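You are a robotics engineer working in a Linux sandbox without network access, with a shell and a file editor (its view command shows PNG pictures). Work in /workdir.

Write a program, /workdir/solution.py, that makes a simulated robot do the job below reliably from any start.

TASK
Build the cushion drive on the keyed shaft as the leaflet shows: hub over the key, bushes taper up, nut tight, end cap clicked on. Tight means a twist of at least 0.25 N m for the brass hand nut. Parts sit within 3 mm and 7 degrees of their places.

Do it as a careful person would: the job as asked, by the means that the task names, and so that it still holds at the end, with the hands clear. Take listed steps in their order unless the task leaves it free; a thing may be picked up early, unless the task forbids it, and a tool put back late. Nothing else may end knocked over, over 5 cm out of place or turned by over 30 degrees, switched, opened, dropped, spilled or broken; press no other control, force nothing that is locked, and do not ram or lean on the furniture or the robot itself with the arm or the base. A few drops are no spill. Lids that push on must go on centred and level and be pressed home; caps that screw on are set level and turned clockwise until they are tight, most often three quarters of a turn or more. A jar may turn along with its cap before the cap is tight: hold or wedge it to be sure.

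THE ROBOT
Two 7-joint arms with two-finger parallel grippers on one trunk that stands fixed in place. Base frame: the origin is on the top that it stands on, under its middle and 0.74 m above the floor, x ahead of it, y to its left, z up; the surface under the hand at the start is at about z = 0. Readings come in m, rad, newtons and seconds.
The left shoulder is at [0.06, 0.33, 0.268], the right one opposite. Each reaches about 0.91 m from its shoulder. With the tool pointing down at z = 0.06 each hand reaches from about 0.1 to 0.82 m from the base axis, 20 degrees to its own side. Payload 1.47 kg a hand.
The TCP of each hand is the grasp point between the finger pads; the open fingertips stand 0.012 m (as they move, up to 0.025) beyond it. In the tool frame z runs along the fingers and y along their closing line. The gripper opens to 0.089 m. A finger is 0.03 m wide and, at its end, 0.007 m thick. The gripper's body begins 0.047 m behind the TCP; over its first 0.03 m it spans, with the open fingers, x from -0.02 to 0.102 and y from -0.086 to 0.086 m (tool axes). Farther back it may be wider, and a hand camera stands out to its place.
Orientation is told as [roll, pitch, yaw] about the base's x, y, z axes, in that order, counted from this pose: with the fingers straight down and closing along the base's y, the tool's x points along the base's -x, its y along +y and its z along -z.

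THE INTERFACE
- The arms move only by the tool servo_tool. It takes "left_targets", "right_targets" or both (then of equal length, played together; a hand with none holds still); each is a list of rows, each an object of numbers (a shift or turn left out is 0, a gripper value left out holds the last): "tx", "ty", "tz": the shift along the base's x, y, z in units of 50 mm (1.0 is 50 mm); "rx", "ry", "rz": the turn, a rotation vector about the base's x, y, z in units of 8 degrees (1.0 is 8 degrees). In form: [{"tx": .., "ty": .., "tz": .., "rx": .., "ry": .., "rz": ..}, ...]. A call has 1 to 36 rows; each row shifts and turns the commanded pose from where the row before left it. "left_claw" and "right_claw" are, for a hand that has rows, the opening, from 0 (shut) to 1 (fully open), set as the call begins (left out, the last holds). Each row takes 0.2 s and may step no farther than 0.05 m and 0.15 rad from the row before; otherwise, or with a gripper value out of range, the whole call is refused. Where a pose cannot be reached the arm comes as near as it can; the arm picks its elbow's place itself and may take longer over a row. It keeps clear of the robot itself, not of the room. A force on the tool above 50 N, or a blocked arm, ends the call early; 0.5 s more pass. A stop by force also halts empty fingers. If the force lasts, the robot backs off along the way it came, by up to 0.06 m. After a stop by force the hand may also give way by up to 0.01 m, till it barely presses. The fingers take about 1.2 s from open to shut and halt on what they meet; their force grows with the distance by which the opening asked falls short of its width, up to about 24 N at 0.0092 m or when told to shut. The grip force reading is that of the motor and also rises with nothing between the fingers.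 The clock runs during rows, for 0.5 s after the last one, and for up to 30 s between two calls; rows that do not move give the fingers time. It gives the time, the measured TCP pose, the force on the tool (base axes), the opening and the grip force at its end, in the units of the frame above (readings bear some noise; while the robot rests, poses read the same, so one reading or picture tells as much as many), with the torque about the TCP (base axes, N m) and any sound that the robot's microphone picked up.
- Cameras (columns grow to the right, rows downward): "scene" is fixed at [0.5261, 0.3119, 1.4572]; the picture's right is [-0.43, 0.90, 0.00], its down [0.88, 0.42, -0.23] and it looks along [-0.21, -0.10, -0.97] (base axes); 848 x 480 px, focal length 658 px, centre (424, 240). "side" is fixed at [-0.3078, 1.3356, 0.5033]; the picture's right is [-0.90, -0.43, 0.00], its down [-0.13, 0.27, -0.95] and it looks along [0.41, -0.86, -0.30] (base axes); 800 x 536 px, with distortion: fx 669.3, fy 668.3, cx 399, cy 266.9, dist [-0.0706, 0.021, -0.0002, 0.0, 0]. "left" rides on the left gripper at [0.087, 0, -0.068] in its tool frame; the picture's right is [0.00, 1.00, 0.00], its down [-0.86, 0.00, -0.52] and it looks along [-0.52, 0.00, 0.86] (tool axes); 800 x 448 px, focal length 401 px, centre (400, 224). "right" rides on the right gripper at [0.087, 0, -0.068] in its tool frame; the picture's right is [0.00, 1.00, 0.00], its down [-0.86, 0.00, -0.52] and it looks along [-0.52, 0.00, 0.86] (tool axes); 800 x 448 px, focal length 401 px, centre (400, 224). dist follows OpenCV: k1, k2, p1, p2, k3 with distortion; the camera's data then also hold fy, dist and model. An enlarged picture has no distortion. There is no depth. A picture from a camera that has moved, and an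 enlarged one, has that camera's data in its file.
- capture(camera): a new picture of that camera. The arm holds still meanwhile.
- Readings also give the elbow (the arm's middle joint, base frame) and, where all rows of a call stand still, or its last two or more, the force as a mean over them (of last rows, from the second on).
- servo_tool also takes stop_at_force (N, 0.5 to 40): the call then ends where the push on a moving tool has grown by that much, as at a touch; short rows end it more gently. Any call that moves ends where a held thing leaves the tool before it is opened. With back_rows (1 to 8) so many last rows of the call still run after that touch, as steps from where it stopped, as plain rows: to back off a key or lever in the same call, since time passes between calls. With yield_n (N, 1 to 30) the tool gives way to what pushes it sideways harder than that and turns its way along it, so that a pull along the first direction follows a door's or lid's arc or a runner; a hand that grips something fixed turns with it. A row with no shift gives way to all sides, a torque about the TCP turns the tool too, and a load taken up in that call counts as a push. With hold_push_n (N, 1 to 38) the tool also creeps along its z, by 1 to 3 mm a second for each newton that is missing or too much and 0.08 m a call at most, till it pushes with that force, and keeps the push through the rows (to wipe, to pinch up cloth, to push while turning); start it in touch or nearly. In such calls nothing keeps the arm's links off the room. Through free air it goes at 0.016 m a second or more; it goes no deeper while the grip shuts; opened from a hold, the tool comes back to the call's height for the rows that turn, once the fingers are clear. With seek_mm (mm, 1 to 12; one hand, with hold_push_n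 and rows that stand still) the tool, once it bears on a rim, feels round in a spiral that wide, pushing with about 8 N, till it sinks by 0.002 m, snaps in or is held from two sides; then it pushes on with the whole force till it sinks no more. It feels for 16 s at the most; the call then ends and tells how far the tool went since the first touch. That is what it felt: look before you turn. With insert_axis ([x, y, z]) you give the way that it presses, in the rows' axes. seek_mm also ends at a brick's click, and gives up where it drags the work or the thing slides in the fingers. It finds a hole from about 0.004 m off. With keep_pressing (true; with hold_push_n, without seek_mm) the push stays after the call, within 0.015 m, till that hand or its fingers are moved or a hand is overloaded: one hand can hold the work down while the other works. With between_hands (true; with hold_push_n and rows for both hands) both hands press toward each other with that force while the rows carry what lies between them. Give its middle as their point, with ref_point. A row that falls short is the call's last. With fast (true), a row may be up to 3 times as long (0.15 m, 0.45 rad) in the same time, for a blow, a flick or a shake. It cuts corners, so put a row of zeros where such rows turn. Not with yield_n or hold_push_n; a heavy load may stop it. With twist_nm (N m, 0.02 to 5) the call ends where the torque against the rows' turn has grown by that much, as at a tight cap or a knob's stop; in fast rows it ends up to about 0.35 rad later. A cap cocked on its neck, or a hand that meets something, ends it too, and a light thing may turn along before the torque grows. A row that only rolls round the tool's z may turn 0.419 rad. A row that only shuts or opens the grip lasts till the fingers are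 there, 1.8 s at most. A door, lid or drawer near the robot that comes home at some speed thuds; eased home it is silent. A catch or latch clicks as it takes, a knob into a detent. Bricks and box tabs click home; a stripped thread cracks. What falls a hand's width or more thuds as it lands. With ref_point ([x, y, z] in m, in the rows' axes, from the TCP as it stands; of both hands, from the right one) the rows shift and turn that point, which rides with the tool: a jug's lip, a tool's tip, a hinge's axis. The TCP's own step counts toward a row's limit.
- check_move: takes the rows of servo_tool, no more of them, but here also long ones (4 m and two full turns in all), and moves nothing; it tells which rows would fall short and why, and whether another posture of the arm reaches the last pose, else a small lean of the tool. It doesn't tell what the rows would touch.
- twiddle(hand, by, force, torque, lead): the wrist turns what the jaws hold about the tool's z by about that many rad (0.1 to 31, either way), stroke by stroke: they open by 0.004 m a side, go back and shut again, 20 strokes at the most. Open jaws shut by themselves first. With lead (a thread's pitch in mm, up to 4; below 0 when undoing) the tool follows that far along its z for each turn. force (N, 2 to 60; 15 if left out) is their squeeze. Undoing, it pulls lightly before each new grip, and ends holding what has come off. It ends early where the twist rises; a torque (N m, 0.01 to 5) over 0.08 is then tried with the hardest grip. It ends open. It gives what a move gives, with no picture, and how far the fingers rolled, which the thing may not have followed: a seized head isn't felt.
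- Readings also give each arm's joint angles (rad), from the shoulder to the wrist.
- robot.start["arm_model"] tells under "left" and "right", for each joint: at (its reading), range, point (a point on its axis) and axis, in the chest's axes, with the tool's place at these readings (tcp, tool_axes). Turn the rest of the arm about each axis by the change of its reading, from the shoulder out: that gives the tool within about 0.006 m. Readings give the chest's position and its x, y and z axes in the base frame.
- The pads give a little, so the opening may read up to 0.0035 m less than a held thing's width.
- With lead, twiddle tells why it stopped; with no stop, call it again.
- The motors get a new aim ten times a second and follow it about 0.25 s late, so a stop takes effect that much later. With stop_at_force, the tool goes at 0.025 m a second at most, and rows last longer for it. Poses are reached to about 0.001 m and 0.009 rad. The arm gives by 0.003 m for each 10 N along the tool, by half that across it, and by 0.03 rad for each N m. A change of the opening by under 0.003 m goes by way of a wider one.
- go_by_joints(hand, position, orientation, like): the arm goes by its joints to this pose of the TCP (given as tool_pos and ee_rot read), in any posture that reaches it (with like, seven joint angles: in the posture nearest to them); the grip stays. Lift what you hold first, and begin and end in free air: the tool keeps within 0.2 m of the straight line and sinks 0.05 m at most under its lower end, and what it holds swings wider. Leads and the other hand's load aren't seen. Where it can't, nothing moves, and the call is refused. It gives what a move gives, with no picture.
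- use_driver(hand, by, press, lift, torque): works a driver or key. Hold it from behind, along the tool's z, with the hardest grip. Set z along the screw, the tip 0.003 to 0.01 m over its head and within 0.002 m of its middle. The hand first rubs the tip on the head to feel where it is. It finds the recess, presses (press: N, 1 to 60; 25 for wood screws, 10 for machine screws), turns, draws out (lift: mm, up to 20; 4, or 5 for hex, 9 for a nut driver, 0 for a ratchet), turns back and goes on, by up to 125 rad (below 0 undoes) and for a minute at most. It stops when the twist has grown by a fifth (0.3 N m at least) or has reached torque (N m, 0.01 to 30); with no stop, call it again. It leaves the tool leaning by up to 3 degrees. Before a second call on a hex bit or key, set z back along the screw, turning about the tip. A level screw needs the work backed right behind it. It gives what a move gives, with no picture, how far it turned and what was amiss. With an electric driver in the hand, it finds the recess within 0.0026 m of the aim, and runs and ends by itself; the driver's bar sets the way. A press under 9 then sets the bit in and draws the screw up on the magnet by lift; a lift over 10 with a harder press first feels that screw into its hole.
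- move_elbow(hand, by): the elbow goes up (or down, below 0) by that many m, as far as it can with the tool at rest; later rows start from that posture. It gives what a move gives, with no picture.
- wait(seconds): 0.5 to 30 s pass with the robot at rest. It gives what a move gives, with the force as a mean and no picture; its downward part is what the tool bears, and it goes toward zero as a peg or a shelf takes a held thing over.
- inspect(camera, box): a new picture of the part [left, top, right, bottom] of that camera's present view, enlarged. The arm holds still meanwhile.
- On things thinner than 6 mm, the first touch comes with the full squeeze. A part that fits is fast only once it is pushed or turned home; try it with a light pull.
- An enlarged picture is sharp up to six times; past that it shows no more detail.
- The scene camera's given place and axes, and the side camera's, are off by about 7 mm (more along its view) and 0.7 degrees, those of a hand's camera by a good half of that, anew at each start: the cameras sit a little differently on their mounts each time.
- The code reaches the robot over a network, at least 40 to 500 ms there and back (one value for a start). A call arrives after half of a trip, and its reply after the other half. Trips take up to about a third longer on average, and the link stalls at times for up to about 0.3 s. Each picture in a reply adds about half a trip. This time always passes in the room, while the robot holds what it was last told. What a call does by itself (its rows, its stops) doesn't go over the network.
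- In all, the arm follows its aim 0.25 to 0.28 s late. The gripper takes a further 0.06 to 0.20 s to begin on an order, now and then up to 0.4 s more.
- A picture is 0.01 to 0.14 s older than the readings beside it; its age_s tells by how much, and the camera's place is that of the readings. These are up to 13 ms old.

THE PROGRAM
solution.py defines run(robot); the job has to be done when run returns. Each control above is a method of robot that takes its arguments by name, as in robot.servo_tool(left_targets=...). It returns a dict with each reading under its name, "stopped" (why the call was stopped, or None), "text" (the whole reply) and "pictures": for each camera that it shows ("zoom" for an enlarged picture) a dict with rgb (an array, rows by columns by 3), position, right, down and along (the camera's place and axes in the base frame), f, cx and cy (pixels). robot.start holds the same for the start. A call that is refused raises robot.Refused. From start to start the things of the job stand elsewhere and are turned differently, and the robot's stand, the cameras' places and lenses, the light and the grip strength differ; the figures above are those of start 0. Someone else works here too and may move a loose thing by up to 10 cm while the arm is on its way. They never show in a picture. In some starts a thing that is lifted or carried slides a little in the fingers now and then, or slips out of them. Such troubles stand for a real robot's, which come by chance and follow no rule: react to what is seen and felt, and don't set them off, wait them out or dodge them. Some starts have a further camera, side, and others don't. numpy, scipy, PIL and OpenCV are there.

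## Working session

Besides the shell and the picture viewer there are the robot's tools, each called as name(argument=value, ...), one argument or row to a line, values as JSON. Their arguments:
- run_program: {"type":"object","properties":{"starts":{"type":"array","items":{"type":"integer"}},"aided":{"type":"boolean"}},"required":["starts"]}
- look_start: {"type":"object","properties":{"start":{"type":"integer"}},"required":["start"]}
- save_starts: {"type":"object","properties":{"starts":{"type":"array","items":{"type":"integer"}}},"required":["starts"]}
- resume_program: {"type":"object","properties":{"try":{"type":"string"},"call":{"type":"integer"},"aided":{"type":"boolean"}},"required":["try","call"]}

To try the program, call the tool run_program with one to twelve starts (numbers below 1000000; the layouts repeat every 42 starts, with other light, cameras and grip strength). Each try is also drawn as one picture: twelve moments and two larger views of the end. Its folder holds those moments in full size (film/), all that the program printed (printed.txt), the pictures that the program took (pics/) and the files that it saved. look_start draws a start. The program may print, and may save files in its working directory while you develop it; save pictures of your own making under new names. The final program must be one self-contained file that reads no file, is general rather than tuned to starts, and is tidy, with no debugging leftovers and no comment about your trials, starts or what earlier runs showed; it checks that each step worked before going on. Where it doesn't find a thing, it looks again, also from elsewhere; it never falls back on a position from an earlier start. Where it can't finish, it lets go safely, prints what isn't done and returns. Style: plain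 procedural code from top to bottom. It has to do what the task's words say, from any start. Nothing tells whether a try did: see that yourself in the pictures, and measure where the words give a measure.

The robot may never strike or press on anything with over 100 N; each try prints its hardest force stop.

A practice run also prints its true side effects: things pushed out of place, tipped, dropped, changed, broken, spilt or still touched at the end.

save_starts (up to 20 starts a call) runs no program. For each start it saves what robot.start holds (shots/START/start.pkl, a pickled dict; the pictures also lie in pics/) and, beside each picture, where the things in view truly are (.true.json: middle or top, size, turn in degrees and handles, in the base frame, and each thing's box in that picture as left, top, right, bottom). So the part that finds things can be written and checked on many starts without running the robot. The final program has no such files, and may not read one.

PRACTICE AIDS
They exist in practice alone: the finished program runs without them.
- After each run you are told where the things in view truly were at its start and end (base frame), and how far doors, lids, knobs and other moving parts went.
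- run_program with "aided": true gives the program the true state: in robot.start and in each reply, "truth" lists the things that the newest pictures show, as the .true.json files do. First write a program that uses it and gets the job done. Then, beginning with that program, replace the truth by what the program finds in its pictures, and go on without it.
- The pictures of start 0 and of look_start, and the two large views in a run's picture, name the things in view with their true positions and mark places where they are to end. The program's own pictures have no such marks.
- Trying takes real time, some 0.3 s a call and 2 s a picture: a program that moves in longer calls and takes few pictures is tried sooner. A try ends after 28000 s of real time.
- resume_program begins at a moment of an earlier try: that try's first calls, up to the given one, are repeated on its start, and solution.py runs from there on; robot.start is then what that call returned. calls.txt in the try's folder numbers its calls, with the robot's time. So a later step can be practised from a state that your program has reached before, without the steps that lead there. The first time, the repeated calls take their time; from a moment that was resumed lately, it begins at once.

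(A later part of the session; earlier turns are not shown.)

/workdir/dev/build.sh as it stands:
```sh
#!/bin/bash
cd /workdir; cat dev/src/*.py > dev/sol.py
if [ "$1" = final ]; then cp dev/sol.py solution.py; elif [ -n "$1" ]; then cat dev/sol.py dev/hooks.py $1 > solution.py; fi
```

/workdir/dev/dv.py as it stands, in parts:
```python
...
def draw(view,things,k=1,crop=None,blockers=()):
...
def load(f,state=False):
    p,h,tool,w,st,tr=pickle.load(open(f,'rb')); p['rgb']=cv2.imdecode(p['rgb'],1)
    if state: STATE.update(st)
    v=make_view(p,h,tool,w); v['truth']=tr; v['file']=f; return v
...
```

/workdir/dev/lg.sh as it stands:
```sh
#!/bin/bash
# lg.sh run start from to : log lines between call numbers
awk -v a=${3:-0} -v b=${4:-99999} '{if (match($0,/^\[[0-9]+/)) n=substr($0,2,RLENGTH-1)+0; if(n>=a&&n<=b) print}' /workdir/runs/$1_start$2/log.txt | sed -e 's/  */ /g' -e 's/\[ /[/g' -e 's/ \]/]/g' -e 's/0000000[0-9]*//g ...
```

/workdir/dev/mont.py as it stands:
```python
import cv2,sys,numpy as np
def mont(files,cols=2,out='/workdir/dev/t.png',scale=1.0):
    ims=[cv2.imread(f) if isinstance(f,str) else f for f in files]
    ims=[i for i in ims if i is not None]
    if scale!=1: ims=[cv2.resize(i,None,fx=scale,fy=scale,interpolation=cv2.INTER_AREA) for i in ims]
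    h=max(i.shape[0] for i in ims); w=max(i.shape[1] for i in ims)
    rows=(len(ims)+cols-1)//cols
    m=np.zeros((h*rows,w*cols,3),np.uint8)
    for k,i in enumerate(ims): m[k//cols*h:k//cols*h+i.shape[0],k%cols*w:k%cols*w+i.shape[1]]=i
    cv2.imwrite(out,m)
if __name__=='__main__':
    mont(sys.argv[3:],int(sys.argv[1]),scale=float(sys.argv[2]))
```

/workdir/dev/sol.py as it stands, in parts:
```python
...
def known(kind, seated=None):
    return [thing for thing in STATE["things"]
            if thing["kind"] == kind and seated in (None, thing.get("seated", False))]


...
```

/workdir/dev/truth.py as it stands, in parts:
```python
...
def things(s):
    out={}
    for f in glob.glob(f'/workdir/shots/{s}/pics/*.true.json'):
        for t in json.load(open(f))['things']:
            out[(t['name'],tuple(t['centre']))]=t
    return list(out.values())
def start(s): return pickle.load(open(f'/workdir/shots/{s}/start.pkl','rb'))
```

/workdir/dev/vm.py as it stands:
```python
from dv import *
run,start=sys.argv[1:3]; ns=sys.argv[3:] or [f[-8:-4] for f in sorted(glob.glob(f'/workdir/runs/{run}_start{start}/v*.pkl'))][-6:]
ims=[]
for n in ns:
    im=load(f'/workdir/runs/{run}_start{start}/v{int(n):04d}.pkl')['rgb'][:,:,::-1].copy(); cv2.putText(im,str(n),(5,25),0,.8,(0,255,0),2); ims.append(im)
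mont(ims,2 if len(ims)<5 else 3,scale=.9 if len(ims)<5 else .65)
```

```bash
cd /workdir/dev; python3 vm.py 034 206 406 416 419 422; grep -n "study_bench" -A32 ../runs/034_start206/log.txt | cut -c1-150 | head -40; W=240 ./lg.sh 034 206 368 399 | cut -c1-240
```

```text
49:[69 98] <study_bench 63.1s> {'left': array([-0.0051, -0.0027,  0.0021,  0.001 , -0.0082,  0.0051]), 'right': array([-0.0009,  0.0032, -0.0044, -0.0
50-   shaft [301.2  50.4  -0. ] tilt 0.0 hd 83 yaw 180.0 m 1.10
51-   wall [304.2  53.6  -0. ] tilt 0.0 hd 0 yaw 0.1 m 0.00
52-   rack [401.1 245.8   0. ] tilt 0.0 hd -91 yaw 0.6 m 1.49
53-   leaflet [541.7  88.7   0. ] tilt 30.0 hd -0 yaw -0.1 m 1.06
54-   pulley [162.4 -80.9  -0. ] tilt 0.0 hd -146 yaw 55.1 m 0.76
55-   hub [225.9 200.7   0. ] tilt 0.0 hd -171 yaw 61.1 m 0.57
56-   washer [ 183.9 -350.3    0. ] tilt 0.0 hd 108 yaw 0.0 m 0.69
57-   sleeve [272.5 333.   -0. ] tilt 0.0 hd 104 yaw -0.0 m 0.45
58-   cap [424.6 451.1   0. ] tilt 0.0 hd 44 yaw 0.0 m 0.71
59-   nut [ 285.7 -226.3    0. ] tilt 0.0 hd 112 yaw -0.0 m 0.74
60-   spacer [ 315.9 -102.9   -0. ] tilt 0.0 hd -84 yaw -0.0 m 0.56
61-   bush [ 370.8 -277.9    0. ] tilt 0.0 hd -61 yaw 0.0 m 0.71
62-   bush [ 418.5 -106.1    0. ] tilt 0.0 hd -124 yaw -0.0 m 0.71
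63-   bush [372.7 -99.2  -0. ] tilt 0.0 hd -137 yaw 0.0 m 0.70
64-   bush [ 347.7 -214.3    0. ] tilt 0.0 hd -74 yaw -0.0 m 0.70
65-   bush [438.3 -55.2   0. ] tilt 0.0 hd -85 yaw 0.0 m 0.70
66-   bush [440.8 235.7   0. ] tilt 0.0 hd 46 yaw 0.0 m 0.61
67-   pin [201.7  73.7  -0. ] tilt 0.0 hd -55 yaw 0.0 m 0.67
68-   pin [380.6 434.3   0. ] tilt 0.0 hd 101 yaw -0.0 m 0.60
69-   pin [506.8 293.7   0. ] tilt 0.0 hd 24 yaw -0.0 m 0.54
70-   pin [366.6 308.6   0. ] tilt 0.0 hd 45 yaw 0.0 m 0.51
71-   pin [173.8 313.9   0. ] tilt 0.0 hd 172 yaw -0.0 m 0.49
72-   pin [420.8  81.5  10.3] tilt 97.0 hd -87 yaw 92.8 m 0.35
73-[69 98] CHECKPOINT hub
74-[69 98] <choose_plan 2.1s> hub right cost 1.62 open 0.048 lean 0 pick [0.2259 0.2007 0.0594] to drive
75-[70 132] gbj right [0.226 0.201 0.21 ] ok err [ 0.2  0.2 -0.6] [-6.  1. -0.] F [-0.8 -0.2  0.6] w 0.089  
76-[71 134] move right [0.226 0.201 0.129] ok err [ 0.9 -0.8 -0.8] [ 9. -1. -0.] F [ 0.9 -0.5 -1. ] w 0.0482 {'width': 0.048} 
77-[73 135] look right
78-[73 135] <inspect_part 0.6s> True hub [225.4 201.2  -0. ] tilt 0.0 hd -152 yaw 61.0 m 0.66 moved [-0.5  0.5 -0. ] None
79-[75 137] move right [0.225 0.201 0.079] ok err [ 0.4 -1.   0.1] [ 7. -3.  4.] F [0.7 0.8 0.2] w 0.0482 {'speed': 0.1} 
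80-[76 139] move right [0.225 0.201 0.059] ok err [ 0.2 -1.1  0.1] [ 9. -1.  2.] F [-0.6  0.4 -0.3] w 0.0482 {'stop_at_force': 7} 
81-[77 140] move right [0.225 0.202 0.059] ok err [ 0.3 -0.9 -0.3] [ 7. -3.  4.] F [-0.1  0.1 -0.4] w 0.0482 {'stop_at_force': 7} 
[368 595] move right [0.37 -0.278 0.081] ok err [-0.4 1.3 -0.2] [-1. 3. -2.] F [-0.4 0.8 -0.7] w 0.0217 {'speed': 0.1} 
[368 595] <plan_put 0.1s> lean 0 seat [0.3014 0.0918 0.0395]
[369 602] move right [0.302 0.092 0.112] ok err [-0.8 -0. 0.] [-4. 6. 0.] F [0.3 0.1 0.1] w 0.0217 {'speed': 0.15} 
[371 603] look right
[371 603] <measure_held 0.2s> True shift(tool) [-0.85 0.02 0.] turn [0. -0. -0.] bush [300.5 90.7 84.] tilt 0.3 hd 41 yaw 50.6 m 0.33 None
[371 603] <measure_seat 0.1s> moved [-0.03 0.17 0.]
[372 605] move right [0.301 0.092 0.096] ok err [-0.4 0.9 -0.1] [-3. 4. 0.] F [0.4 0.5 0.] w 0.0217 {'saf': 7} 
[373 606] move right [0.302 0.092 0.096] ok err [-0.4 0.7 -0.1] [-3. 4. 0.] F [0.6 -0.4 0.5] w 0.0217 {'saf': 7} 
[374 607] servo_tool stopped: stopped in row 1 (right hand): the force on the tool changed by as much as was asked []
[374 607] move right [0.302 0.092 0.065] SHORT err [-0.1 1.3 24.5] [-5. 5. -0.] F [0.5 0.3 -0.6] w 0.0217 {'saf': 8} 
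[375 626] servo_tool stopped: [('the right tool went since the first touch', [-0.0001, -0.0005, 0.0001])]
[375 626] move right [0.302 0.093 0.09] SHORT err [-0.1 -1. -21.2] [8. -7. -16.] F [1.8 2.7 7.2] w 0.0217 {'hold_push_n': 10, 'seek_mm': 2, 'insert_axis': [0, 0, -1]} 
[375 626] <insert 0.0s> True off seat [0.3 -0.4 0.4]
[376 627] move right [0.301 0.092 0.068] ok err [-1.5 -2.5 -2.9] [-6. 6. 17.] F [-0.6 -0.1 -0.2] w 0.0281 {'width': np.float64(0.027999999999999997)} 
[377 628] move right [0.301 0.092 0.144] ok err [-1.4 -3.2 -3.5] [-6. 6. 17.] F [-0.2 -0.3 0.6] w 0.0281 {'speed': 0.1} 
[379 630] look right
[379 630] <check_seated 0.3s> True bush [302.5 91.7 39.5] tilt 0.0 hd 144 yaw -1.4 m 0.68 None
[379 630] CHECKPOINT bush
[379 630] <choose_plan 0.1s> bush left cost 1.17 open 0.036 lean 0 pick [0.4403 0.2351 0.0295] to drive
[380 632] move right [0.3 0.089 0.21] ok err [-0.8 -2.6 -3.7] [-3. 4. 22.] F [0. -0.8 -0.8] w 0.0281 
[381 636] gbj right [0.06 -0.77 0.42] ok err [0.9 0.2 -0.6] [-2. -0. 5.] F [0.3 0.2 0.1] w 0.0281 
[382 638] move right [0.06 -0.77 0.42] ok err [-0.6 0.5 0.6] [-3. 0. -5.] F [-0.3 0.3 0.2] w 0.0889 {'width': 0.089} 
[383 641] gbj left [0.44 0.235 0.21] ok err [0.4 -0.4 -0.1] [2. 0. 2.] F [0.1 0.3 0.6] w 0.089 
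[384 642] move left [0.44 0.235 0.099] ok err [-0.9 0.1 0.5] [-5. -0. 0.] F [0.2 -0.1 0.1] w 0.0356 {'width': 0.036} 
[386 643] look left
[386 643] <inspect_part 0.2s> True bush [440.5 234.9 -0.] tilt 0.0 hd 119 yaw -0.0 m 0.68 moved [0.2 -0.2 -0.] None
[388 645] move left [0.441 0.235 0.049] ok err [0.3 0.4 -0.3] [-5. -0. -2.] F [1.1 -0.4 0.7] w 0.0356 {'speed': 0.1} 
[389 647] servo_tool stopped: stopped in row 1 (left hand): the force on the tool changed by as much as was asked []
[389 647] move left [0.441 0.235 0.029] SHORT err [0.1 0.4 10.1] [-3. -0. -2.] F [-0.7 0.4 0.7] w 0.0356 {'saf': 7} 
[390 648] move left [0.441 0.235 0.04] ok err [-0.1 0. 0.] [-2. -2. -0.] F [-0.6 0.3 0.7] w 0.0356 {'width': 0.036} 
[391 649] move left [0.441 0.235 0.099] ok err [-0.2 -0.2 -0.8] [2. 0. 0.] F [-0.4 -0.7 0.1] w 0.0356 {'speed': 0.1} 
[392 650] move left [0.44 0.235 0.21] ok err [1.1 -0.1 -1.4] [0. 0. 0.] F [0.7 -1.2 -0.4] w 0.0356 
[393 652] gbj left [0.442 0.255 0.221] ok err [0.1 0.3 0.] [-4. -2. 0.] F [1.1 0.5 -0.3] w 0.0356 
[394 654] move left [0.442 0.255 0.221] ok err [-0.5 -1.3 -0.3] [3. 5. -2.] F [-0.6 0.2 -0.3] w 0.0883 {'width': 0.089} 
[396 655] look left
[397 658] gbj left [0.43 0.238 0.241] ok err [0.2 0.2 0.1] [-0. -1. 0.] F [0.4 -0.9 1.5] w 0.0883 
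[399 659] look left
```

View /workdir/dev/t.png

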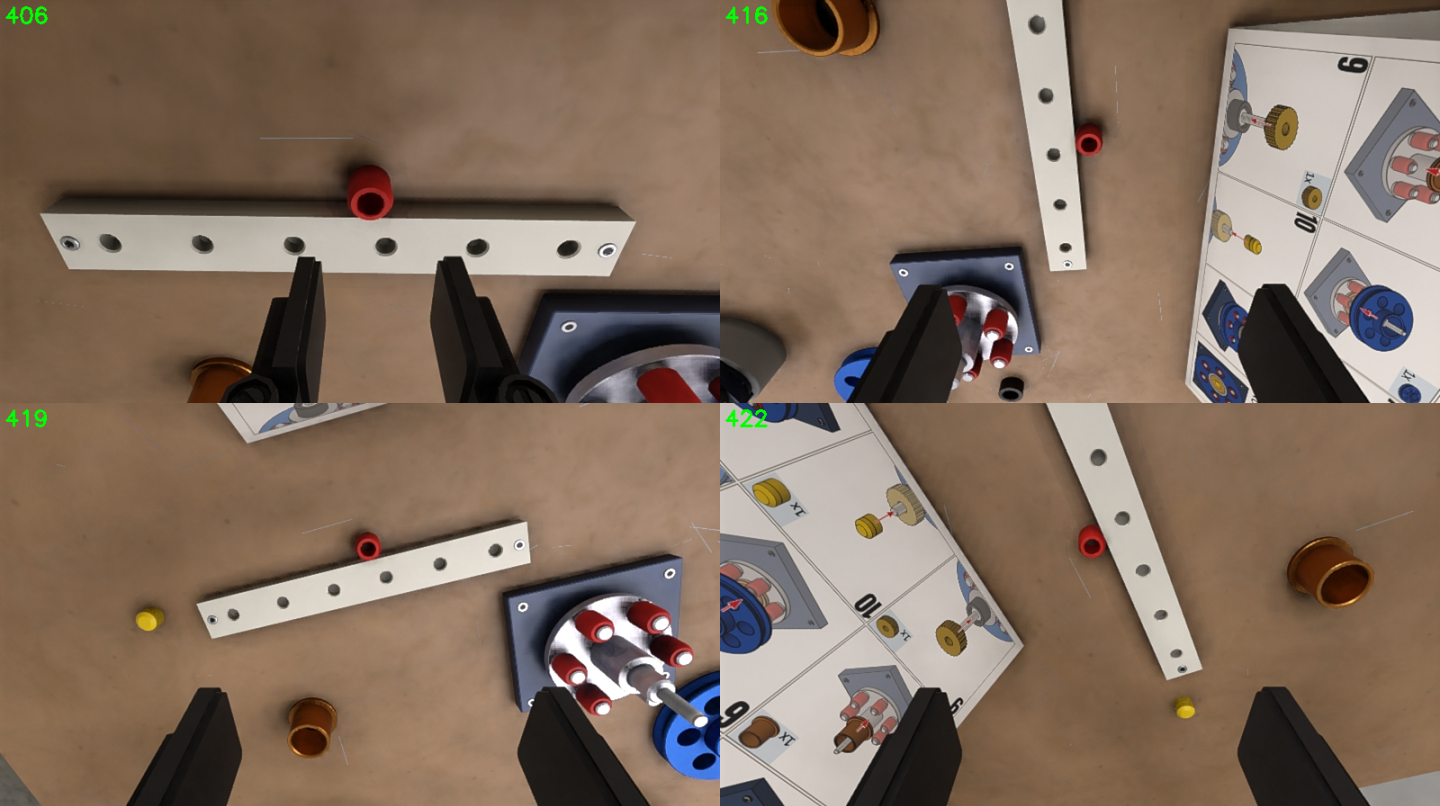

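```bash
cd /workdir/dev; cat vm.py; cat truth.py; cat src/30_find.py
```

```text
from dv import *
run,start=sys.argv[1:3]; ns=sys.argv[3:] or [f[-8:-4] for f in sorted(glob.glob(f'/workdir/runs/{run}_start{start}/v*.pkl'))][-6:]
ims=[]
for n in ns:
    im=load(f'/workdir/runs/{run}_start{start}/v{int(n):04d}.pkl')['rgb'][:,:,::-1].copy(); cv2.putText(im,str(n),(5,25),0,.8,(0,255,0),2); ims.append(im)
mont(ims,2 if len(ims)<5 else 3,scale=.9 if len(ims)<5 else .65)
import json,glob,pickle
def things(s):
    out={}
    for f in glob.glob(f'/workdir/shots/{s}/pics/*.true.json'):
        for t in json.load(open(f))['things']:
            out[(t['name'],tuple(t['centre']))]=t
    return list(out.values())
def start(s): return pickle.load(open(f'/workdir/shots/{s}/start.pkl','rb'))

# ---------------------------------------------------------------- finding

SHOULDER = {"left": np.array([0.06, 0.33, 0.0]), "right": np.array([0.06, -0.33, 0.0])}
MAP_CORNER, MAP_CELL, MAP_SIZE = np.array([-0.2, -0.8]), 0.002, (500, 850)
COLOUR = {"hub": "grey", "pin": "grey", "washer": "grey", "bush": "red", "sleeve": "bronze", "pulley": "blue",
          "spacer": "black", "nut": "yellow", "cap": "yellow"}
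# The tone of the bench top in white light: logarithms of red and blue over green, and of the brightness.
WOOD = np.float32([0.22, -0.29, 4.7])
# Parts about as high as wide look much alike standing and lying; a fit has to be this good to rule out the other.
SQUAT, SQUAT_SURE = ("bush", "spacer", "cap"), 0.66
BORDER = 0.2
ON_BENCH = np.array([0.003, 0.003, 0, 0, 0, 0.1])
FREE = np.array([0.003, 0.003, 0.003, 0.1, 0.1, 0.1])


def ramp(value, start, end):
    return np.clip((value - start) / (end - start), 0, 1).astype(np.float32)


def colours(view):
    """Maps from 0 to 255 of each colour, judged against the bench top's own."""
    if "colours" not in view:
        log = np.log(cv2.GaussianBlur(view["rgb"], (0, 0), 0.6).astype(np.float32) + 6)
        tone = np.dstack([log[..., 0] - log[..., 1], log[..., 2] - log[..., 1], log.mean(2)])
        few = tone[::4, ::4].reshape(-1, 3)
        warm = np.vstack([few[np.all((few > [0.05, -0.65, 3.9]) & (few < [0.6, -0.08, 5.5]), axis=1)], WOOD])
        warmth = warm[:, 0] - warm[:, 1]
        red, blue, light = np.moveaxis(tone - np.median(warm[warmth > np.percentile(warmth, 85) - 0.15], 0), 2, 0)
        cool = (blue - red) / 0.5
        maps = {
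            "bench": ramp(np.hypot(red, blue), 0.22, 0.12) * ramp(light, -1.0, -0.6),
            "grey": ramp(cool, 0.2, 0.5) * ramp(cool, 1.6, 1.3) * ramp(light, -1.0, -0.6) * ramp(blue, 0, 0.1),
            "slate": ramp(cool, 1.2, 1.5) * ramp(cool, 3.2, 2.8) * ramp(light, -1.4, -1.0),
            "blue": ramp(cool, 2.4, 3.0),
            "red": ramp(red, 0.25, 0.5) * ramp(blue + red / 2, -0.1, 0.1),
            "bronze": ramp(blue, -0.1, -0.3) * ramp(red, 0.0, 0.12),
            "yellow": ramp(blue + red, -0.2, -0.35) * ramp(red, 0.2, 0.08),
            "black": ramp(light, -0.55, -0.9) * ramp(abs(red), 0.45, 0.3) * ramp(cool, 1.7, 1.4)}
        view["colours"] = {name: (255 * share).astype(np.uint8) for name, share in maps.items()}
    return view["colours"]


def open_pixels(view, things):
    """1 where the picture shows neither the fingers nor one of these things."""
    place, axes = view["tool"]
    hulls = [corners(low - 2 * MM, high + 2 * MM) @ axes.T + place for low, high in finger_boxes(view["width"])]
    for thing in things:
        kind = thing["kind"]
        rings = [ring(r + 1, z)[::2, :3] for r, z in OUTLINE.get(kind, [])]
        pieces = [np.vstack(pair) for pair in zip(rings, rings[1:])]
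        if kind in BOXES and kind != "shaft":
            pieces.append(corners(BOXES[kind][0] - 1.5 * MM, BOXES[kind][1] + 1.5 * MM))
        hulls += [piece @ thing["R"].T + thing["p"] for piece in pieces]
    mask = np.ones(view["rgb"].shape[:2], np.uint8)
    eye, lens = camera_of(view)
    for hull in hulls:
        ahead = hull[(hull - eye) @ lens[:, 2] > 0.01]
        if len(ahead) > 2:
            cv2.fillConvexPoly(mask, cv2.convexHull(project(view, ahead).astype(np.int32)), 0)
    return mask


def colour_map(views, masks, colour, height):
    """How much of a colour the views agree on over the bench, on a level at this height."""
    total, count = np.zeros(MAP_SIZE, np.float32), np.full(MAP_SIZE, 12, np.float32)
    for view, mask in zip(views, masks):
        eye, axes = camera_of(view)
        lens = np.array([[view["f"], 0, view["centre"][0]], [0, view["f"], view["centre"][1]], [0, 0, 1]])
        warp = lens @ axes.T @ np.column_stack([[0, MAP_CELL, 0], [MAP_CELL, 0, 0], np.r_[MAP_CORNER, height] - eye])
        rows, columns = np.indices(MAP_SIZE, np.float32, sparse=True)
        depth = np.float32(warp[2, 0]) * columns + np.float32(warp[2, 1]) * rows + np.float32(warp[2, 2])
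        near = (depth > 0.05) * np.minimum(view["f"] / 1340 / np.maximum(depth, 0.05), 1) ** 2
        for target, image in ((total, colours(view)[colour] * mask), (count, 255 * mask)):
            target += near * cv2.warpPerspective(image, warp, MAP_SIZE[::-1],
                                                 flags=cv2.INTER_LINEAR | cv2.WARP_INVERSE_MAP)
    return total / count


def best_spots(level_map, inside, outside, count, least):
    """The places where the map is set inside one shape and clear in another: (score, place)."""
    kernel = inside / inside.sum() - outside / outside.sum()
    score = cv2.filter2D(level_map, -1, kernel.astype(np.float32))
    rows, columns = np.nonzero((score == ndimage.maximum_filter(score, 11)) & (score > least))
    spots = [(score[r, c], np.r_[MAP_CORNER + MAP_CELL * np.array([r, c]), 0]) for r, c in zip(rows, columns)]
    return sorted(spots, key=lambda spot: -spot[0])[:count]


def kernel_points(reach):
    ticks = np.arange(-round(reach / MAP_CELL), round(reach / MAP_CELL) + 1) * MAP_CELL
    return np.stack(np.meshgrid(ticks, ticks, [0], indexing="ij"), -1)[:, :, 0]


def views_of(views, point, count=4):
    """The nearest views that show a point."""
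    showing = [view for view in views if in_picture(view, project(view, point), 12)
               and not behind_fingers(view, point)]
    return sorted(showing, key=lambda view: np.linalg.norm(camera_of(view)[0] - point) / view["f"])[:count]


def find_fixture(views, kind, yaws, lean=0.0):
    """Find the shaft's plate, the rack or the leaflet by its footprint, then by its edges."""
    low, high = BOXES[kind]
    if kind == "leaflet":
        high = high * [0.4, 1, 0]
    masks = [open_pixels(view, []) for view in views]
    level_map = colour_map(views, masks, "slate" if kind == "shaft" else "grey", high[2])
    spots = []
    for yaw in yaws:
        local = kernel_points(np.hypot(*high[:2]) + 0.02) @ turn(UP * yaw)
        distance = box_distance(local, low - UP, high + UP)
        border = (distance > 0.004) & (distance < 0.018) & ((local[..., 0] < high[0]) | (kind != "leaflet"))
        spots += [(score, place, yaw) for score, place in best_spots(level_map, distance < 0, border, 30, 0.3)]
    found = []
    for score, place, yaw in sorted(spots, key=lambda spot: -spot[0]):
        if len(found) < 4 and all(np.linalg.norm(place - thing["p"]) > 0.04 for thing in found):
            thing = make_thing(kind, place, turn(UP * yaw) @ turn([0, lean, 0]))
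            for shifts in (grid(0.012, 0.0015), grid(0.07, 0.001, thing["R"].T[1:2])) * 2:
                thing = sweep(views, thing, shifts)
            thing = refine(views, thing, np.array([0.005, 0.005, 0, 0, 0, 0.05]), widths=(5, 4, 3, 2, 1.5))
            found.append({**thing, "merit": score * np.nansum(match(views, thing))})
    return max(found, key=lambda thing: thing["merit"], default=None)


def measure_mount(hand, views, shaft):
    """Measure how a hand's camera sits on its mount from the plate's screws; gives the shaft's pose too."""
    sightings = []
    for view in views:
        seen = refine([view], sweep([view], shaft, grid(0.012, 0.0007)), FREE, widths=(4, 3, 2, 1.5, 1))
        for number, screw in enumerate(SCREWS @ seen["R"].T + seen["p"]):
            if visible(view, ring(5, 0.5, screw)[:, :3], [seen]).all():
                shifts = grid(0.0012, 0.0001)
                inner, outer = (sample(view["rgb"][..., 1].astype(np.float32),
                                       project(view, ring(radius, 0, screw)[:, :3] + shifts[:, None])).mean(1)
                                for radius in (1.75, 3.25))
                if (outer - inner).max() > 15:
                    sightings.append((view, number, project(view, screw + shifts[(outer - inner).argmax()])))

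    def placed(x):
        return make_thing("shaft", shaft["p"] + [x[6], x[7], 0], turn(UP * x[8]) @ shaft["R"])

    def errors(x):
        screws = SCREWS @ placed(x)["R"].T + placed(x)["p"]
        return np.hstack([project(view, screws[number], x[:6]) - pixel for view, number, pixel in sightings]
                         + [x[:3] / 0.02, x[3:6] / 0.04])

    if len(sightings) < 9:
        return None
    fit = least_squares(errors, np.r_[STATE["mount"][hand], 0, 0, 0], loss="cauchy", f_scale=0.5, x_scale=0.001)
    if np.median(abs(fit.fun)) > 0.5:
        return None
    STATE["mount"][hand] = fit.x[:6]
    return placed(fit.x)


def darkness(views, thing, points):
    """How dark points given in a thing's frame look, as a mean over those in sight; points are (set, n, 3)."""
    total, count = np.zeros(len(points)), np.full(len(points), 1e-6)
    points = points @ thing["R"].T + thing["p"]
    for view in views:
        seen = visible(view, points.reshape(-1, 3), [thing]).reshape(points.shape[:2])
        light = np.log(sample(view["rgb"], project(view, points)).mean(-1) + 20)
        if seen.any():
            total += ((np.median(light[seen]) - light) * seen).sum(1)
            count += seen.sum(1)
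    return total / count


def face_the_key(views, thing):
    """Turn the frame of the shaft or the hub so that x points to its key or keyway."""
    if thing["kind"] == "shaft":
        angles = np.radians(np.arange(0, 360, 90))
        patch = np.array([(13, y, z) for y in (-1, 0, 1) for z in (35, 45, 55, 62)] + [(11.7, 0, 66)])
    else:
        angles = np.radians(np.arange(0, 360, 60))
        patch = np.array([(x, y, 46.6) for x in (12, 12.6, 13.2) for y in (-2, -1, 0, 1, 2)])
    points = np.array([patch * MM @ turn(UP * angle).T for angle in angles])
    return {**thing, "R": thing["R"] @ turn(UP * angles[darkness(views, thing, points).argmax()])}


def ends_agree(view, cap):
    """From 0 to 1: whether those ends of the cap that face the camera look dark where it is open, else plain."""
    agreement = 1.0
    for height, outward, hollow in ((0, -1, 1), (HEIGHT["cap"], 1, 0)):
        if outward * unit(camera_of(view)[0] - cap["p"]) @ cap["R"][:, 2] > 0.5:
            centre, rim = (np.median(sample(view["rgb"], project(view, points @ cap["R"].T + cap["p"])).mean(1))
                           for points in (ring(radius, height / MM)[:, :3] for radius in (2.5, 7.5)))
            agreement -= abs(ramp(np.log((rim + 6) / (centre + 6)), 0.15, 0.45) - hollow)
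    return agreement


def merit(views, thing, blockers=()):
    """From 0 to 1: how well the pictures bear a part out, by its edges and by its colour."""
    line = np.array(OUTLINE[thing["kind"]], float)
    skin = np.vstack([ring(*spot)[::2, :3] for spot in (line[:-1] + line[1:]) / 2]) @ thing["R"].T + thing["p"]
    scores = []
    for view, edges in zip(views, match(views, thing, blockers)):
        seen = visible(view, skin, [thing, *blockers])
        if seen.any() and edges > 0:
            tint = sample(colours(view)[COLOUR[thing["kind"]]], project(view, skin[seen])).mean() / 255
            ends = 0.6 + 0.4 * ends_agree(view, thing) if thing["kind"] == "cap" else 1
            scores.append(edges * min(tint / 0.35, 1) * ends)
    return np.mean(sorted(scores)[len(scores) // 3:]) if scores else 0.0


def resting(kind, spot, tilt, yaw, floor=0.0):
    """A part that rests with its middle over a spot, its axis tilted toward a heading."""
    axes = turn(UP * yaw) @ turn([0, tilt, 0])
    line = np.array(OUTLINE[kind]) * MM
    lowest = (line[:, 1] * np.cos(tilt) - line[:, 0] * np.sin(tilt)).min() if tilt else 0.0
    foot = np.asarray(spot) - axes[:, 2] * HEIGHT[kind] / 2
    return make_thing(kind, [foot[0], foot[1], floor - lowest], axes)


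def things_near(things, point, reach=0.12):
    return [thing for thing in things if thing["kind"] in BOXES or np.linalg.norm(middle(thing) - point) < reach]


def floor_at(spot, things):
    """The height of what a part over this spot rests on."""
    floors = [0.0]
    for thing in things:
        kind = thing["kind"]
        if kind in ("shaft", "rack") and distance_to(thing, spot * [1, 1, 0] + UP * 0.005) < 0:
            floors.append(BOXES[kind][1, 2])
        if kind in HOLES and tilt_of(thing) < 0.1 and np.linalg.norm((spot - thing["p"])[:2]) < RADIUS[kind]:
            floors.append(thing["p"][2] + HOLES[kind][2] * MM)
    return max(floors)


def polish(views, pose, play, blockers):
    pose = refine(views, pose, play, blockers)
    return {**pose, "merit": merit(views, pose, blockers)}


def fit_standing(views, kind, spot, things):
    """The best pose of a part that stands near a spot, either way up."""
    blockers, floor = things_near(things, spot), floor_at(spot, things)
    poses = [resting(kind, spot, 0, 0, floor)]
    if kind not in EITHER_WAY:
        poses.append(resting(kind, spot, np.pi, 0, floor))
    if floor and kind == "pin":
        poses.append(resting(kind, spot, 0, 0, floor - 0.0074))
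    fits = []
    for pose in poses:
        pose = sweep(views, pose, grid(0.007, 0.001), blockers)
        if kind in HOLES:
            turned = [{**pose, "R": turn(UP * yaw) @ pose["R"]} for yaw in np.radians(np.arange(0, 60, 4))]
            pose = max(turned, key=lambda each: np.nansum(match(views[:2], each)))
        fits.append(polish(views, pose, ON_BENCH, blockers))
    return max(fits, key=lambda pose: pose["merit"] + 0.02 * pose["R"][2, 2])


def free_shifts(part, shifts, things):
    """Those of the shifts that don't put a part into another thing, or else the first alone."""
    skin = EDGES[part["kind"]][::5, :3] @ part["R"].T + part["p"]
    for thing in things:
        free = distance_to(thing, skin + shifts[:, None]).min(1) > -0.001
        shifts = shifts[free] if free.any() else shifts[:1]
    return shifts


def fit_fallen(views, kind, spot, things):
    """The best pose of a part that lies or leans near a spot."""
    blockers, fits = things_near(things, spot), []
    close = [thing for thing in blockers if distance_to(thing, spot + UP * 0.005) < HEIGHT[kind] + 0.01]
    for tilt in np.radians([97, 55, 125] if kind == "pin" else [90, 45]):
        lying = abs(np.cos(tilt)) < 0.2
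        if lying or (len(views) > 1 and min(distance_to(thing, spot + UP * 0.005) for thing in blockers) < 0.015):
            poses = [resting(kind, spot, tilt, yaw, lying * floor_at(spot, things))
                     for yaw in np.radians(np.arange(0, 360, 15))]
            poses = [sweep(views, pose, free_shifts(pose, grid(0.009, 0.0015), close)) for pose in poses]
            for pose in sorted(poses, key=lambda pose: -np.nansum(match(views, pose)))[:3]:
                if not lying:
                    pose = sweep(views, pose, grid(0.005, 0.00125, np.eye(3)), blockers)
                    pose = refine(views, pose, FREE * 2, blockers, widths=(4, 3, 2))
                fits.append(polish(views, pose, ON_BENCH if lying else FREE, blockers))
    return max(fits, key=lambda pose: pose["merit"])


def likely_spots(views, kind, things):
    """Spots on the bench that have a part's colour and size, the likeliest first."""
    radius, height = RADIUS[kind], HEIGHT[kind]
    masks = [open_pixels(view, things) for view in views]
    bench = cv2.blur(colour_map(views, masks, "bench", 0) + colour_map(views, masks, "slate", 0.016),
                     (int(radius / MM) + 31,) * 2)
    away = np.linalg.norm(kernel_points(radius + 0.022), axis=-1)
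    searches = [(0.008 if kind == "hub" else min(height / 2, radius), radius, max(radius, height / 2) + 0.007)]
    if kind == "pin":
        searches += [(height / 2, 0.007, 0.022), (height, 0.006, 0.013)]
    spots = [spot for level_height, inside, outside in searches
             for spot in best_spots(colour_map(views, masks, COLOUR[kind], level_height) * (bench > 0.25),
                                    away < inside, abs(away - outside) < 0.003, 40, 0.12)]
    spots = [spot for _, spot in sorted(spots, key=lambda spot: -spot[0])]
    for rack in [thing for thing in things if thing["kind"] == "rack" and kind == "pin"]:
        for along in np.arange(-0.12, 0.13, 0.04):
            spot = rack["p"] + rack["R"][:, 1] * along
            pin = sweep(views_of(views, spot), make_thing(kind, spot + UP * 0.0074),
                        np.arange(-0.02, 0.02, 0.001)[:, None] * rack["R"][:, 1], [rack])
            if merit(views_of(views, spot), pin, [rack]) > 0.35:
                spots.insert(0, pin["p"] * [1, 1, 0])
    inward = next(thing for thing in things if thing["kind"] == "wall")["R"][:, 0]
    brink = min(foot @ inward for foot in SHOULDER.values()) - 0.1
    return [spot for spot in spots if spot @ inward > brink and views_of(views, spot)
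            and min(np.linalg.norm(spot - foot) for foot in SHOULDER.values()) < 0.69]


def search_view(view, kind, things):
    """A view with the borders of a part's colour drawn in and the edges of these things rubbed out."""
    borders = gradients(colours(view)[COLOUR[kind]] * np.float32(BORDER))
    mask = np.ones(view["rgb"].shape[:2], np.uint8)
    for thing in things:
        _, pixels, normals = visible_edges(view, thing, things)
        along = normals[:, ::-1] * [1, -1] * (3.5 if thing["kind"] in ("hub", "pulley", *BOXES) else 1.5)
        cv2.polylines(mask, np.stack([pixels - along, pixels + along], 1).round().astype(np.int32), False, 0, 2)
    return {**view, "tensor": (view["tensor"] + borders) * mask[..., None]}


def fit_perched(views, kind, carrier, things):
    """The best poses of a part that stands or lies on top of another thing."""
    blockers, views = things_near(things, carrier["p"]), views_of(views, carrier["p"], 3)
    spots = grid(0.15, 0.002) + carrier["p"] * [1, 1, 0]
    floor = BOXES[carrier["kind"]][1, 2] if carrier["kind"] in BOXES else floor_at(carrier["p"], [carrier])
    spots = spots[distance_to(carrier, spots + UP * (floor - 0.002)) < 0.006]
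    for thing in blockers:
        spots = spots[distance_to(thing, spots + UP * (floor + 0.008)) > 0.005]
    if not views or not len(spots):
        return []
    turns = [(0, 0), (180, 0)] + [(97 if kind == "pin" else 90, yaw) for yaw in range(0, 360, 15)]
    spot = spots.mean(0)
    poses = [sweep(views, resting(kind, spot, *angles, floor), spots - spot) for angles in np.radians(turns)]
    poses = sorted(poses, key=lambda pose: -np.nansum(match(views, pose)))[:6]
    return [polish(views, refine(views, pose, FREE, blockers, widths=(3, 2)), FREE, blockers) for pose in poses]


def fit_on_bench(views, kind, count, things):
    """Poses for up to count parts of a kind at the likeliest spots of the bench."""
    spots, found = likely_spots(views, kind, things), []
    for fit, tries in ((fit_standing, 3 * count + 4), (fit_fallen, count + 5)):
        tried = []
        for spot in spots:
            sure = [part for part in found if part["merit"] > (SQUAT_SURE if kind in SQUAT else 0.5)]
            if len(sure) >= count or len(tried) >= tries:
                break
            if (all(np.linalg.norm((spot - other)[:2]) > 0.008 for other in tried)
                    and all(np.linalg.norm((middle(part) - spot)[:2]) > RADIUS[kind] + 0.008 for part in sure)):
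                tried.append(spot)
                found.append(fit(views_of(views, spot), kind, spot, things))
    return found


def best_parts(found, things):
    """Those of the fitted poses that are borne out and lie in nothing else, the most certain first."""
    parts = []
    for part in sorted(found, key=lambda part: -part["merit"]):
        inside = np.array([0.4, 0.6, 0.8])[:, None] * HEIGHT[part["kind"]] * part["R"][:, 2] + part["p"]
        if part["merit"] > 0.2 and all(distance_to(thing, inside).min() > 0.0025 for thing in things + parts):
            parts.append(part)
    return parts


def fit_on_seat(views, seat, things):
    """The best pose of a part on the axis of its seat: home, or caught higher up."""
    blockers = things_near(things, seat["p"])
    heights = np.arange(-0.002, ENTRY[seat["kind"]] + 0.002 - seat["p"][2], 0.0005)[:, None] * UP
    poses = [polish(views, seat, np.array([0.0005, 0.0005, 0, 0, 0, 0.05]), blockers)]
    for axis in [0 * UP, *level(np.radians(np.arange(0, 360, 45)))][:1 if len(views) < 2 else 9]:
        pose = sweep(views, {**seat, "R": turn(axis * 0.2) @ seat["R"]}, heights)
        if axis.any() or pose["p"][2] > seat["p"][2] + 0.0025:
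            pose = polish(views, pose, FREE if len(views) > 1 else 0 * FREE, blockers)
            if pose["p"][2] > seat["p"][2] + 0.0025 and pose["merit"] > poses[0]["merit"] + 0.02:
                poses.append({**pose, "seated": False})
    return max(poses, key=lambda pose: pose["merit"])
```

```bash
cd /workdir/dev; cat src/20_vision.py; cat dv.py
```

```text
# ---------------------------------------------------------------- seeing

# What is known so far: newest readings, commanded poses, camera mounts, things on the bench.
STATE = {"mount": {camera: np.zeros(6) for camera in ("left", "right", "scene")}}
RAY_STEPS = np.r_[0.7, 1.4, 2.2, 3.2, 4.5, np.arange(6, 30, 2), np.arange(30, 150, 4)] * MM


def gradients(image):
    """The products of an image's gradients, xx, xy and yy, summed over its channels."""
    image = cv2.GaussianBlur(image, (0, 0), 0.6)
    gx, gy = (np.atleast_3d(cv2.Scharr(image, -1, *order, scale=1 / 32)) for order in ((1, 0), (0, 1)))
    return np.dstack([(gx * gx).sum(2), (gx * gy).sum(2), (gy * gy).sum(2)])


def make_view(picture, hand, tool, width):
    """A picture with its camera, the tool's pose and the colour gradients."""
    lab = cv2.cvtColor(picture["rgb"].astype(np.float32) / 255, cv2.COLOR_RGB2Lab)
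    axes = Rotation.from_matrix(np.column_stack([picture[key] for key in ("right", "down", "along")]))
    return {"rgb": picture["rgb"], "hand": hand, "tool": tool, "width": width, "f": picture["f"],
            "centre": np.array([picture["cx"], picture["cy"]]) - 0.5,
            "given": (np.array(picture["position"]), axes.as_matrix()),
            "tensor": gradients(lab * np.float32([1, 1.6, 1.6]))}


def camera_of(view, mount=None):
    """The camera's true place and axes: as given, put right by the measured mount."""
    mount = STATE["mount"][view["hand"]] if mount is None else mount
    eye, axes = view["given"]
    return eye + axes @ mount[:3], axes @ turn(mount[3:])


def project(view, points, mount=None):
    eye, axes = camera_of(view, mount)
    local = (points - eye) @ axes
    return local[..., :2] / np.maximum(local[..., 2:], 1e-3) * view["f"] + view["centre"]


def in_picture(view, pixels, border=3):
    return np.all((pixels > border) & (pixels < np.array(view["rgb"].shape[1::-1]) - 1 - border), axis=-1)


def sample(image, pixels):
    """The image at pixels of any shape."""
    flat = pixels.reshape(-1, 2).astype(np.float32)
    padded = np.vstack([flat, np.zeros((-len(flat) % 1024, 2), np.float32)]).reshape(-1, 1024, 2)
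    values = cv2.remap(image, padded, None, cv2.INTER_LINEAR)
    return values.reshape(-1, *image.shape[2:])[:len(flat)].reshape(*pixels.shape[:-1], *image.shape[2:])


def behind_fingers(view, points):
    place, axes = view["tool"]
    eye = (camera_of(view)[0] - place) @ axes
    rays = ((points - place) @ axes - eye)[..., None, None, :] + 1e-9
    cuts = (finger_boxes(view["width"] + MM) - eye) / rays
    enter, leave = cuts.min(-2).max(-1), cuts.max(-2).min(-1)
    return np.any((enter < leave) & (enter < 1) & (leave > 0), axis=-1)


def visible(view, points, blockers):
    """Which points the camera sees past the fingers and these things."""
    seen = in_picture(view, project(view, points)) & ~behind_fingers(view, points)
    rays = points[:, None] + unit(camera_of(view)[0] - points)[:, None] * RAY_STEPS[:, None]
    for thing in blockers:
        seen[seen] = distance_to(thing, rays[seen]).min(1) > -0.2 * MM
    return seen


def visible_edges(view, thing, blockers=()):
    """Points of a thing's visible edges, their pixels and their normals in the picture."""
    points, tangents = outline_edges(thing, camera_of(view)[0])
    seen = visible(view, points, [thing, *blockers])
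    points, pixels = points[seen], project(view, points[seen])
    along = unit(project(view, points + tangents[seen] * 1e-4) - pixels)
    return points, pixels, along[:, ::-1] * [1, -1]


def edge_strength(view, pixels, normals):
    """From 0 to 1: how clearly the picture shows an edge with this normal."""
    xx, xy, yy = np.moveaxis(sample(view["tensor"], pixels), -1, 0)
    nx, ny = normals[..., 0], normals[..., 1]
    across = np.maximum(nx * nx * xx + 2 * nx * ny * xy + ny * ny * yy, 0)
    strength = np.maximum(np.sqrt(across) - np.sqrt(np.maximum(xx + yy - across, 0)), 0)
    return strength / (strength + 4)


def match(views, thing, blockers=()):
    """The mean strength of a thing's edges in each view; nan where too little of it is seen."""
    scores = []
    for view in views:
        _, pixels, normals = visible_edges(view, thing, blockers)
        scores.append(edge_strength(view, pixels, normals).mean() if len(pixels) >= 25 else np.nan)
    return np.array(scores)


def sweep(views, thing, shifts, blockers=()):
    """The thing moved by that one of the shifts which lays its edges best on the pictures."""
    total = np.zeros(len(shifts))
    for view in views:
        points, pixels, normals = visible_edges(view, thing, blockers)
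        if len(points) >= 25:
            few = slice(None, None, 1 + len(points) // 160)
            total += edge_strength(view, project(view, points[few] + shifts[:, None]), normals[few]).mean(1)
    return {**thing, "p": thing["p"] + shifts[total.argmax()]}


def grid(reach, step, axes=np.eye(3)[:2]):
    """Shifts over a square or cube along the given axes, the smallest first."""
    ticks = np.arange(-round(reach / step), round(reach / step) + 1) * step
    shifts = np.stack(np.meshgrid(*[ticks] * len(axes)), -1).reshape(-1, len(axes)) @ np.array(axes)
    return shifts[np.argsort(np.linalg.norm(shifts, axis=1), kind="stable")]


def refine(views, thing, play, blockers=(), axes=np.eye(3), widths=(2.5, 1.5, 1.0, 1.0)):
    """Fit a thing's pose to the nearest edges. play: how far it may shift and turn along the axes."""
    offsets = np.arange(-6, 6.01, 0.25)
    play, moved = np.maximum(play, 1e-6), np.zeros(6)
    pivot = middle(thing) if thing["kind"] in OUTLINE else thing["p"]
    for width in widths:
        slopes, errors, weights = [], [], []
        for view in views:
            points, pixels, normals = visible_edges(view, thing, blockers)
            if len(points) < 10:
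                continue
            profile = edge_strength(view, pixels[:, None] + offsets[:, None] * normals[:, None], normals[:, None])
            smooth = ndimage.gaussian_filter1d(profile, 2, axis=1, mode="nearest")
            peaks = (smooth > np.roll(smooth, 1, 1)) & (smooth >= np.roll(smooth, -1, 1)) & (abs(offsets) < 6)
            worth = peaks * profile ** 2 * np.exp(-0.5 * (offsets / width) ** 2)
            motions = [np.tile(a, (len(points), 1)) for a in axes.T] + [np.cross(a, points - pivot) for a in axes.T]
            slopes.append(np.stack([((project(view, points + m * 1e-5) - pixels) * normals).sum(1) / 1e-5
                                    for m in motions], 1))
            errors.append(offsets[worth.argmax(1)])
            weights.append(worth.max(1))
        if not slopes:
            break
        slopes, errors, weights = np.vstack(slopes), np.hstack(errors), np.hstack(weights)
        step = np.zeros(6)
        for _ in range(3):
            weighted = slopes.T * weights / (1 + ((errors - slopes @ step) / (0.7 * width)) ** 2)
            step = np.linalg.solve(weighted @ slopes + np.diag(play ** -2.0), weighted @ errors - moved / play ** 2)
        moved += step
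        rotation, shift = turn(axes @ step[3:]), axes @ step[:3]
        thing = {**thing, "p": pivot + shift + rotation @ (thing["p"] - pivot), "R": rotation @ thing["R"]}
        pivot = pivot + shift
    return thing

import sys; sys.path.insert(0,'/workdir/dev')
import pickle,numpy as np,cv2,time,glob
from sol import *
import sol
from mont import mont
np.set_printoptions(precision=4,suppress=True,linewidth=170)
def oldview(pic,r,h):
    return make_view(pic,h,(np.array(r[h+'_tool_pos']),Rotation.from_euler('xyz',r[h+'_ee_rot']).as_matrix()@np.diag([-1.,1,-1])),r[h+'_width'])
def draw(view,things,k=1,crop=None,blockers=()):
    im=view['rgb'][:,:,::-1].copy(); o=np.zeros(2)
    if crop is not None:
        c=project(view,middle(things[0]) if things[0]['kind'] in HEIGHT else things[0]['p']); o=np.round(c-crop).astype(int)
        im=cv2.warpAffine(im,np.float32([[1,0,-o[0]],[0,1,-o[1]]]),(2*crop,2*crop))
    im=cv2.resize(im,None,fx=k,fy=k,interpolation=cv2.INTER_CUBIC)
    for t in things:
        _,px,_=visible_edges(view,t,blockers)
        for u in (px-o+.5)*k-.5: cv2.circle(im,tuple(np.round(u*8).astype(int).tolist()),6 if k>1 else 3,(0,255,0),-1,cv2.LINE_AA,3)
    return im
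def load(f,state=False):
    p,h,tool,w,st,tr=pickle.load(open(f,'rb')); p['rgb']=cv2.imdecode(p['rgb'],1)
    if state: STATE.update(st)
    v=make_view(p,h,tool,w); v['truth']=tr; v['file']=f; return v
NAME={'small steel hub':'hub','drive pin':'pin','red rubber bush':'bush','bronze bearing sleeve':'sleeve','blue pulley':'pulley','thick steel washer':'washer'}
def tilt(t): return np.degrees(np.arccos(np.clip(t['R'][2,2],-1,1)))
def show(t):
    return t and f"{t['kind']} {(t['p']*1000).round(1)} tilt {tilt(t):.1f} hd {np.degrees(heading(t['R'][:,2])):.0f} yaw {np.degrees(heading(t['R'][:,0])):.1f} m {t.get('merit',0):.2f}"
```

```bash
cd /workdir/dev; ./build.sh; cat > t1.py <<'E'
from dv import *
import truth
print([ (t['name'],t['centre'],t.get('yaw'),t.get('size')) for t in truth.things(38) if 'rack' in t['name'] or 'plate' in t['name'] or 'shaft' in t['name']])
ims=[]
for n in (406,416,419,422):
    v=load(f'/workdir/runs/034_start206/v{n:04d}.pkl',True)
    r=known('rack')[0]
    ims.append(draw(v,[r]))
mont(ims,2,scale=.9)
E
python3 t1.py; for f in ../runs/03[1-4]_start*/log.txt; do echo $f $(grep -m1 "^   rack" $f); done | python3 -c "
import sys,re,truth,numpy as np
for l in sys.stdin:
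    s=int(re.search(r'start(\d+)',l)[1]); m=re.search(r'rack \[(.*?)\].*yaw (\S+) m (\S+)',l)
    t=[t for t in truth.things(s%42) if 'rack' in t['name']]
    print(s,s%42,m and (m[1],m[2],m[3]),[(x['centre'],x.get('yaw')) for x in t][:1])
"
```

```text
[]
169 1 ('410.5 250.5 0. ', '-0.0', '2.56') []
175 7 ('410. 150.1 0. ', '0.0', '2.15') []
180 12 ('408.9 350.5 -0. ', '0.1', '2.70') []
183 15 ('409.8 249.8 0. ', '0.0', '1.66') []
189 21 ('360. 400.3 0. ', '-0.0', '2.61') []
196 28 ('359.4 200.1 0. ', '0.0', '2.80') []
202 34 ('410.3 350.9 0. ', '0.0', '3.62') []
171 3 ('410.3 350.1 0. ', '0.0', '3.50') []
173 5 ('360.4 200.3 -0. ', '0.0', '3.36') []
190 22 ('409.4 149.7 0. ', '0.1', '2.69') []
194 26 None []
199 31 ('410.7 151.6 0. ', '-0.1', '2.53') []
203 35 ('409.4 250.1 -0. ', '0.0', '3.78') []
205 37 ('409.3 250.3 0. ', '0.1', '3.14') []
172 4 ('410. -50.3 0. ', '0.1', '3.76') []
174 6 ('410.1 201. 0. ', '0.0', '2.57') []
176 8 ('409.3 454.1 -0. ', '-0.0', '1.60') []
181 13 ('349.8 300.8 0. ', '0.3', '1.82') []
184 16 ('408.9 450.1 0. ', '0.1', '2.41') []
192 24 ('410.7 450.5 0. ', '-0.1', '3.74') []
236 26 ('410.5 -50.2 0. ', '-0.0', '2.68') []
177 9 ('411.2 200. 0. ', '0.0', '3.00') []
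178 10 ('254.2 42.6 0. ', '45.0', '3.70') []
182 14 ('409.8 250.6 0. ', '0.0', '1.80') []
185 17 ('409.7 250.9 0. ', '-0.0', '3.23') []
186 18 ('409.5 249.6 0. ', '0.1', '3.72') []
191 23 ('410.2 150.1 0. ', '0.0', '2.49') []
206 38 ('401.1 245.8 0. ', '0.6', '1.49') []
```

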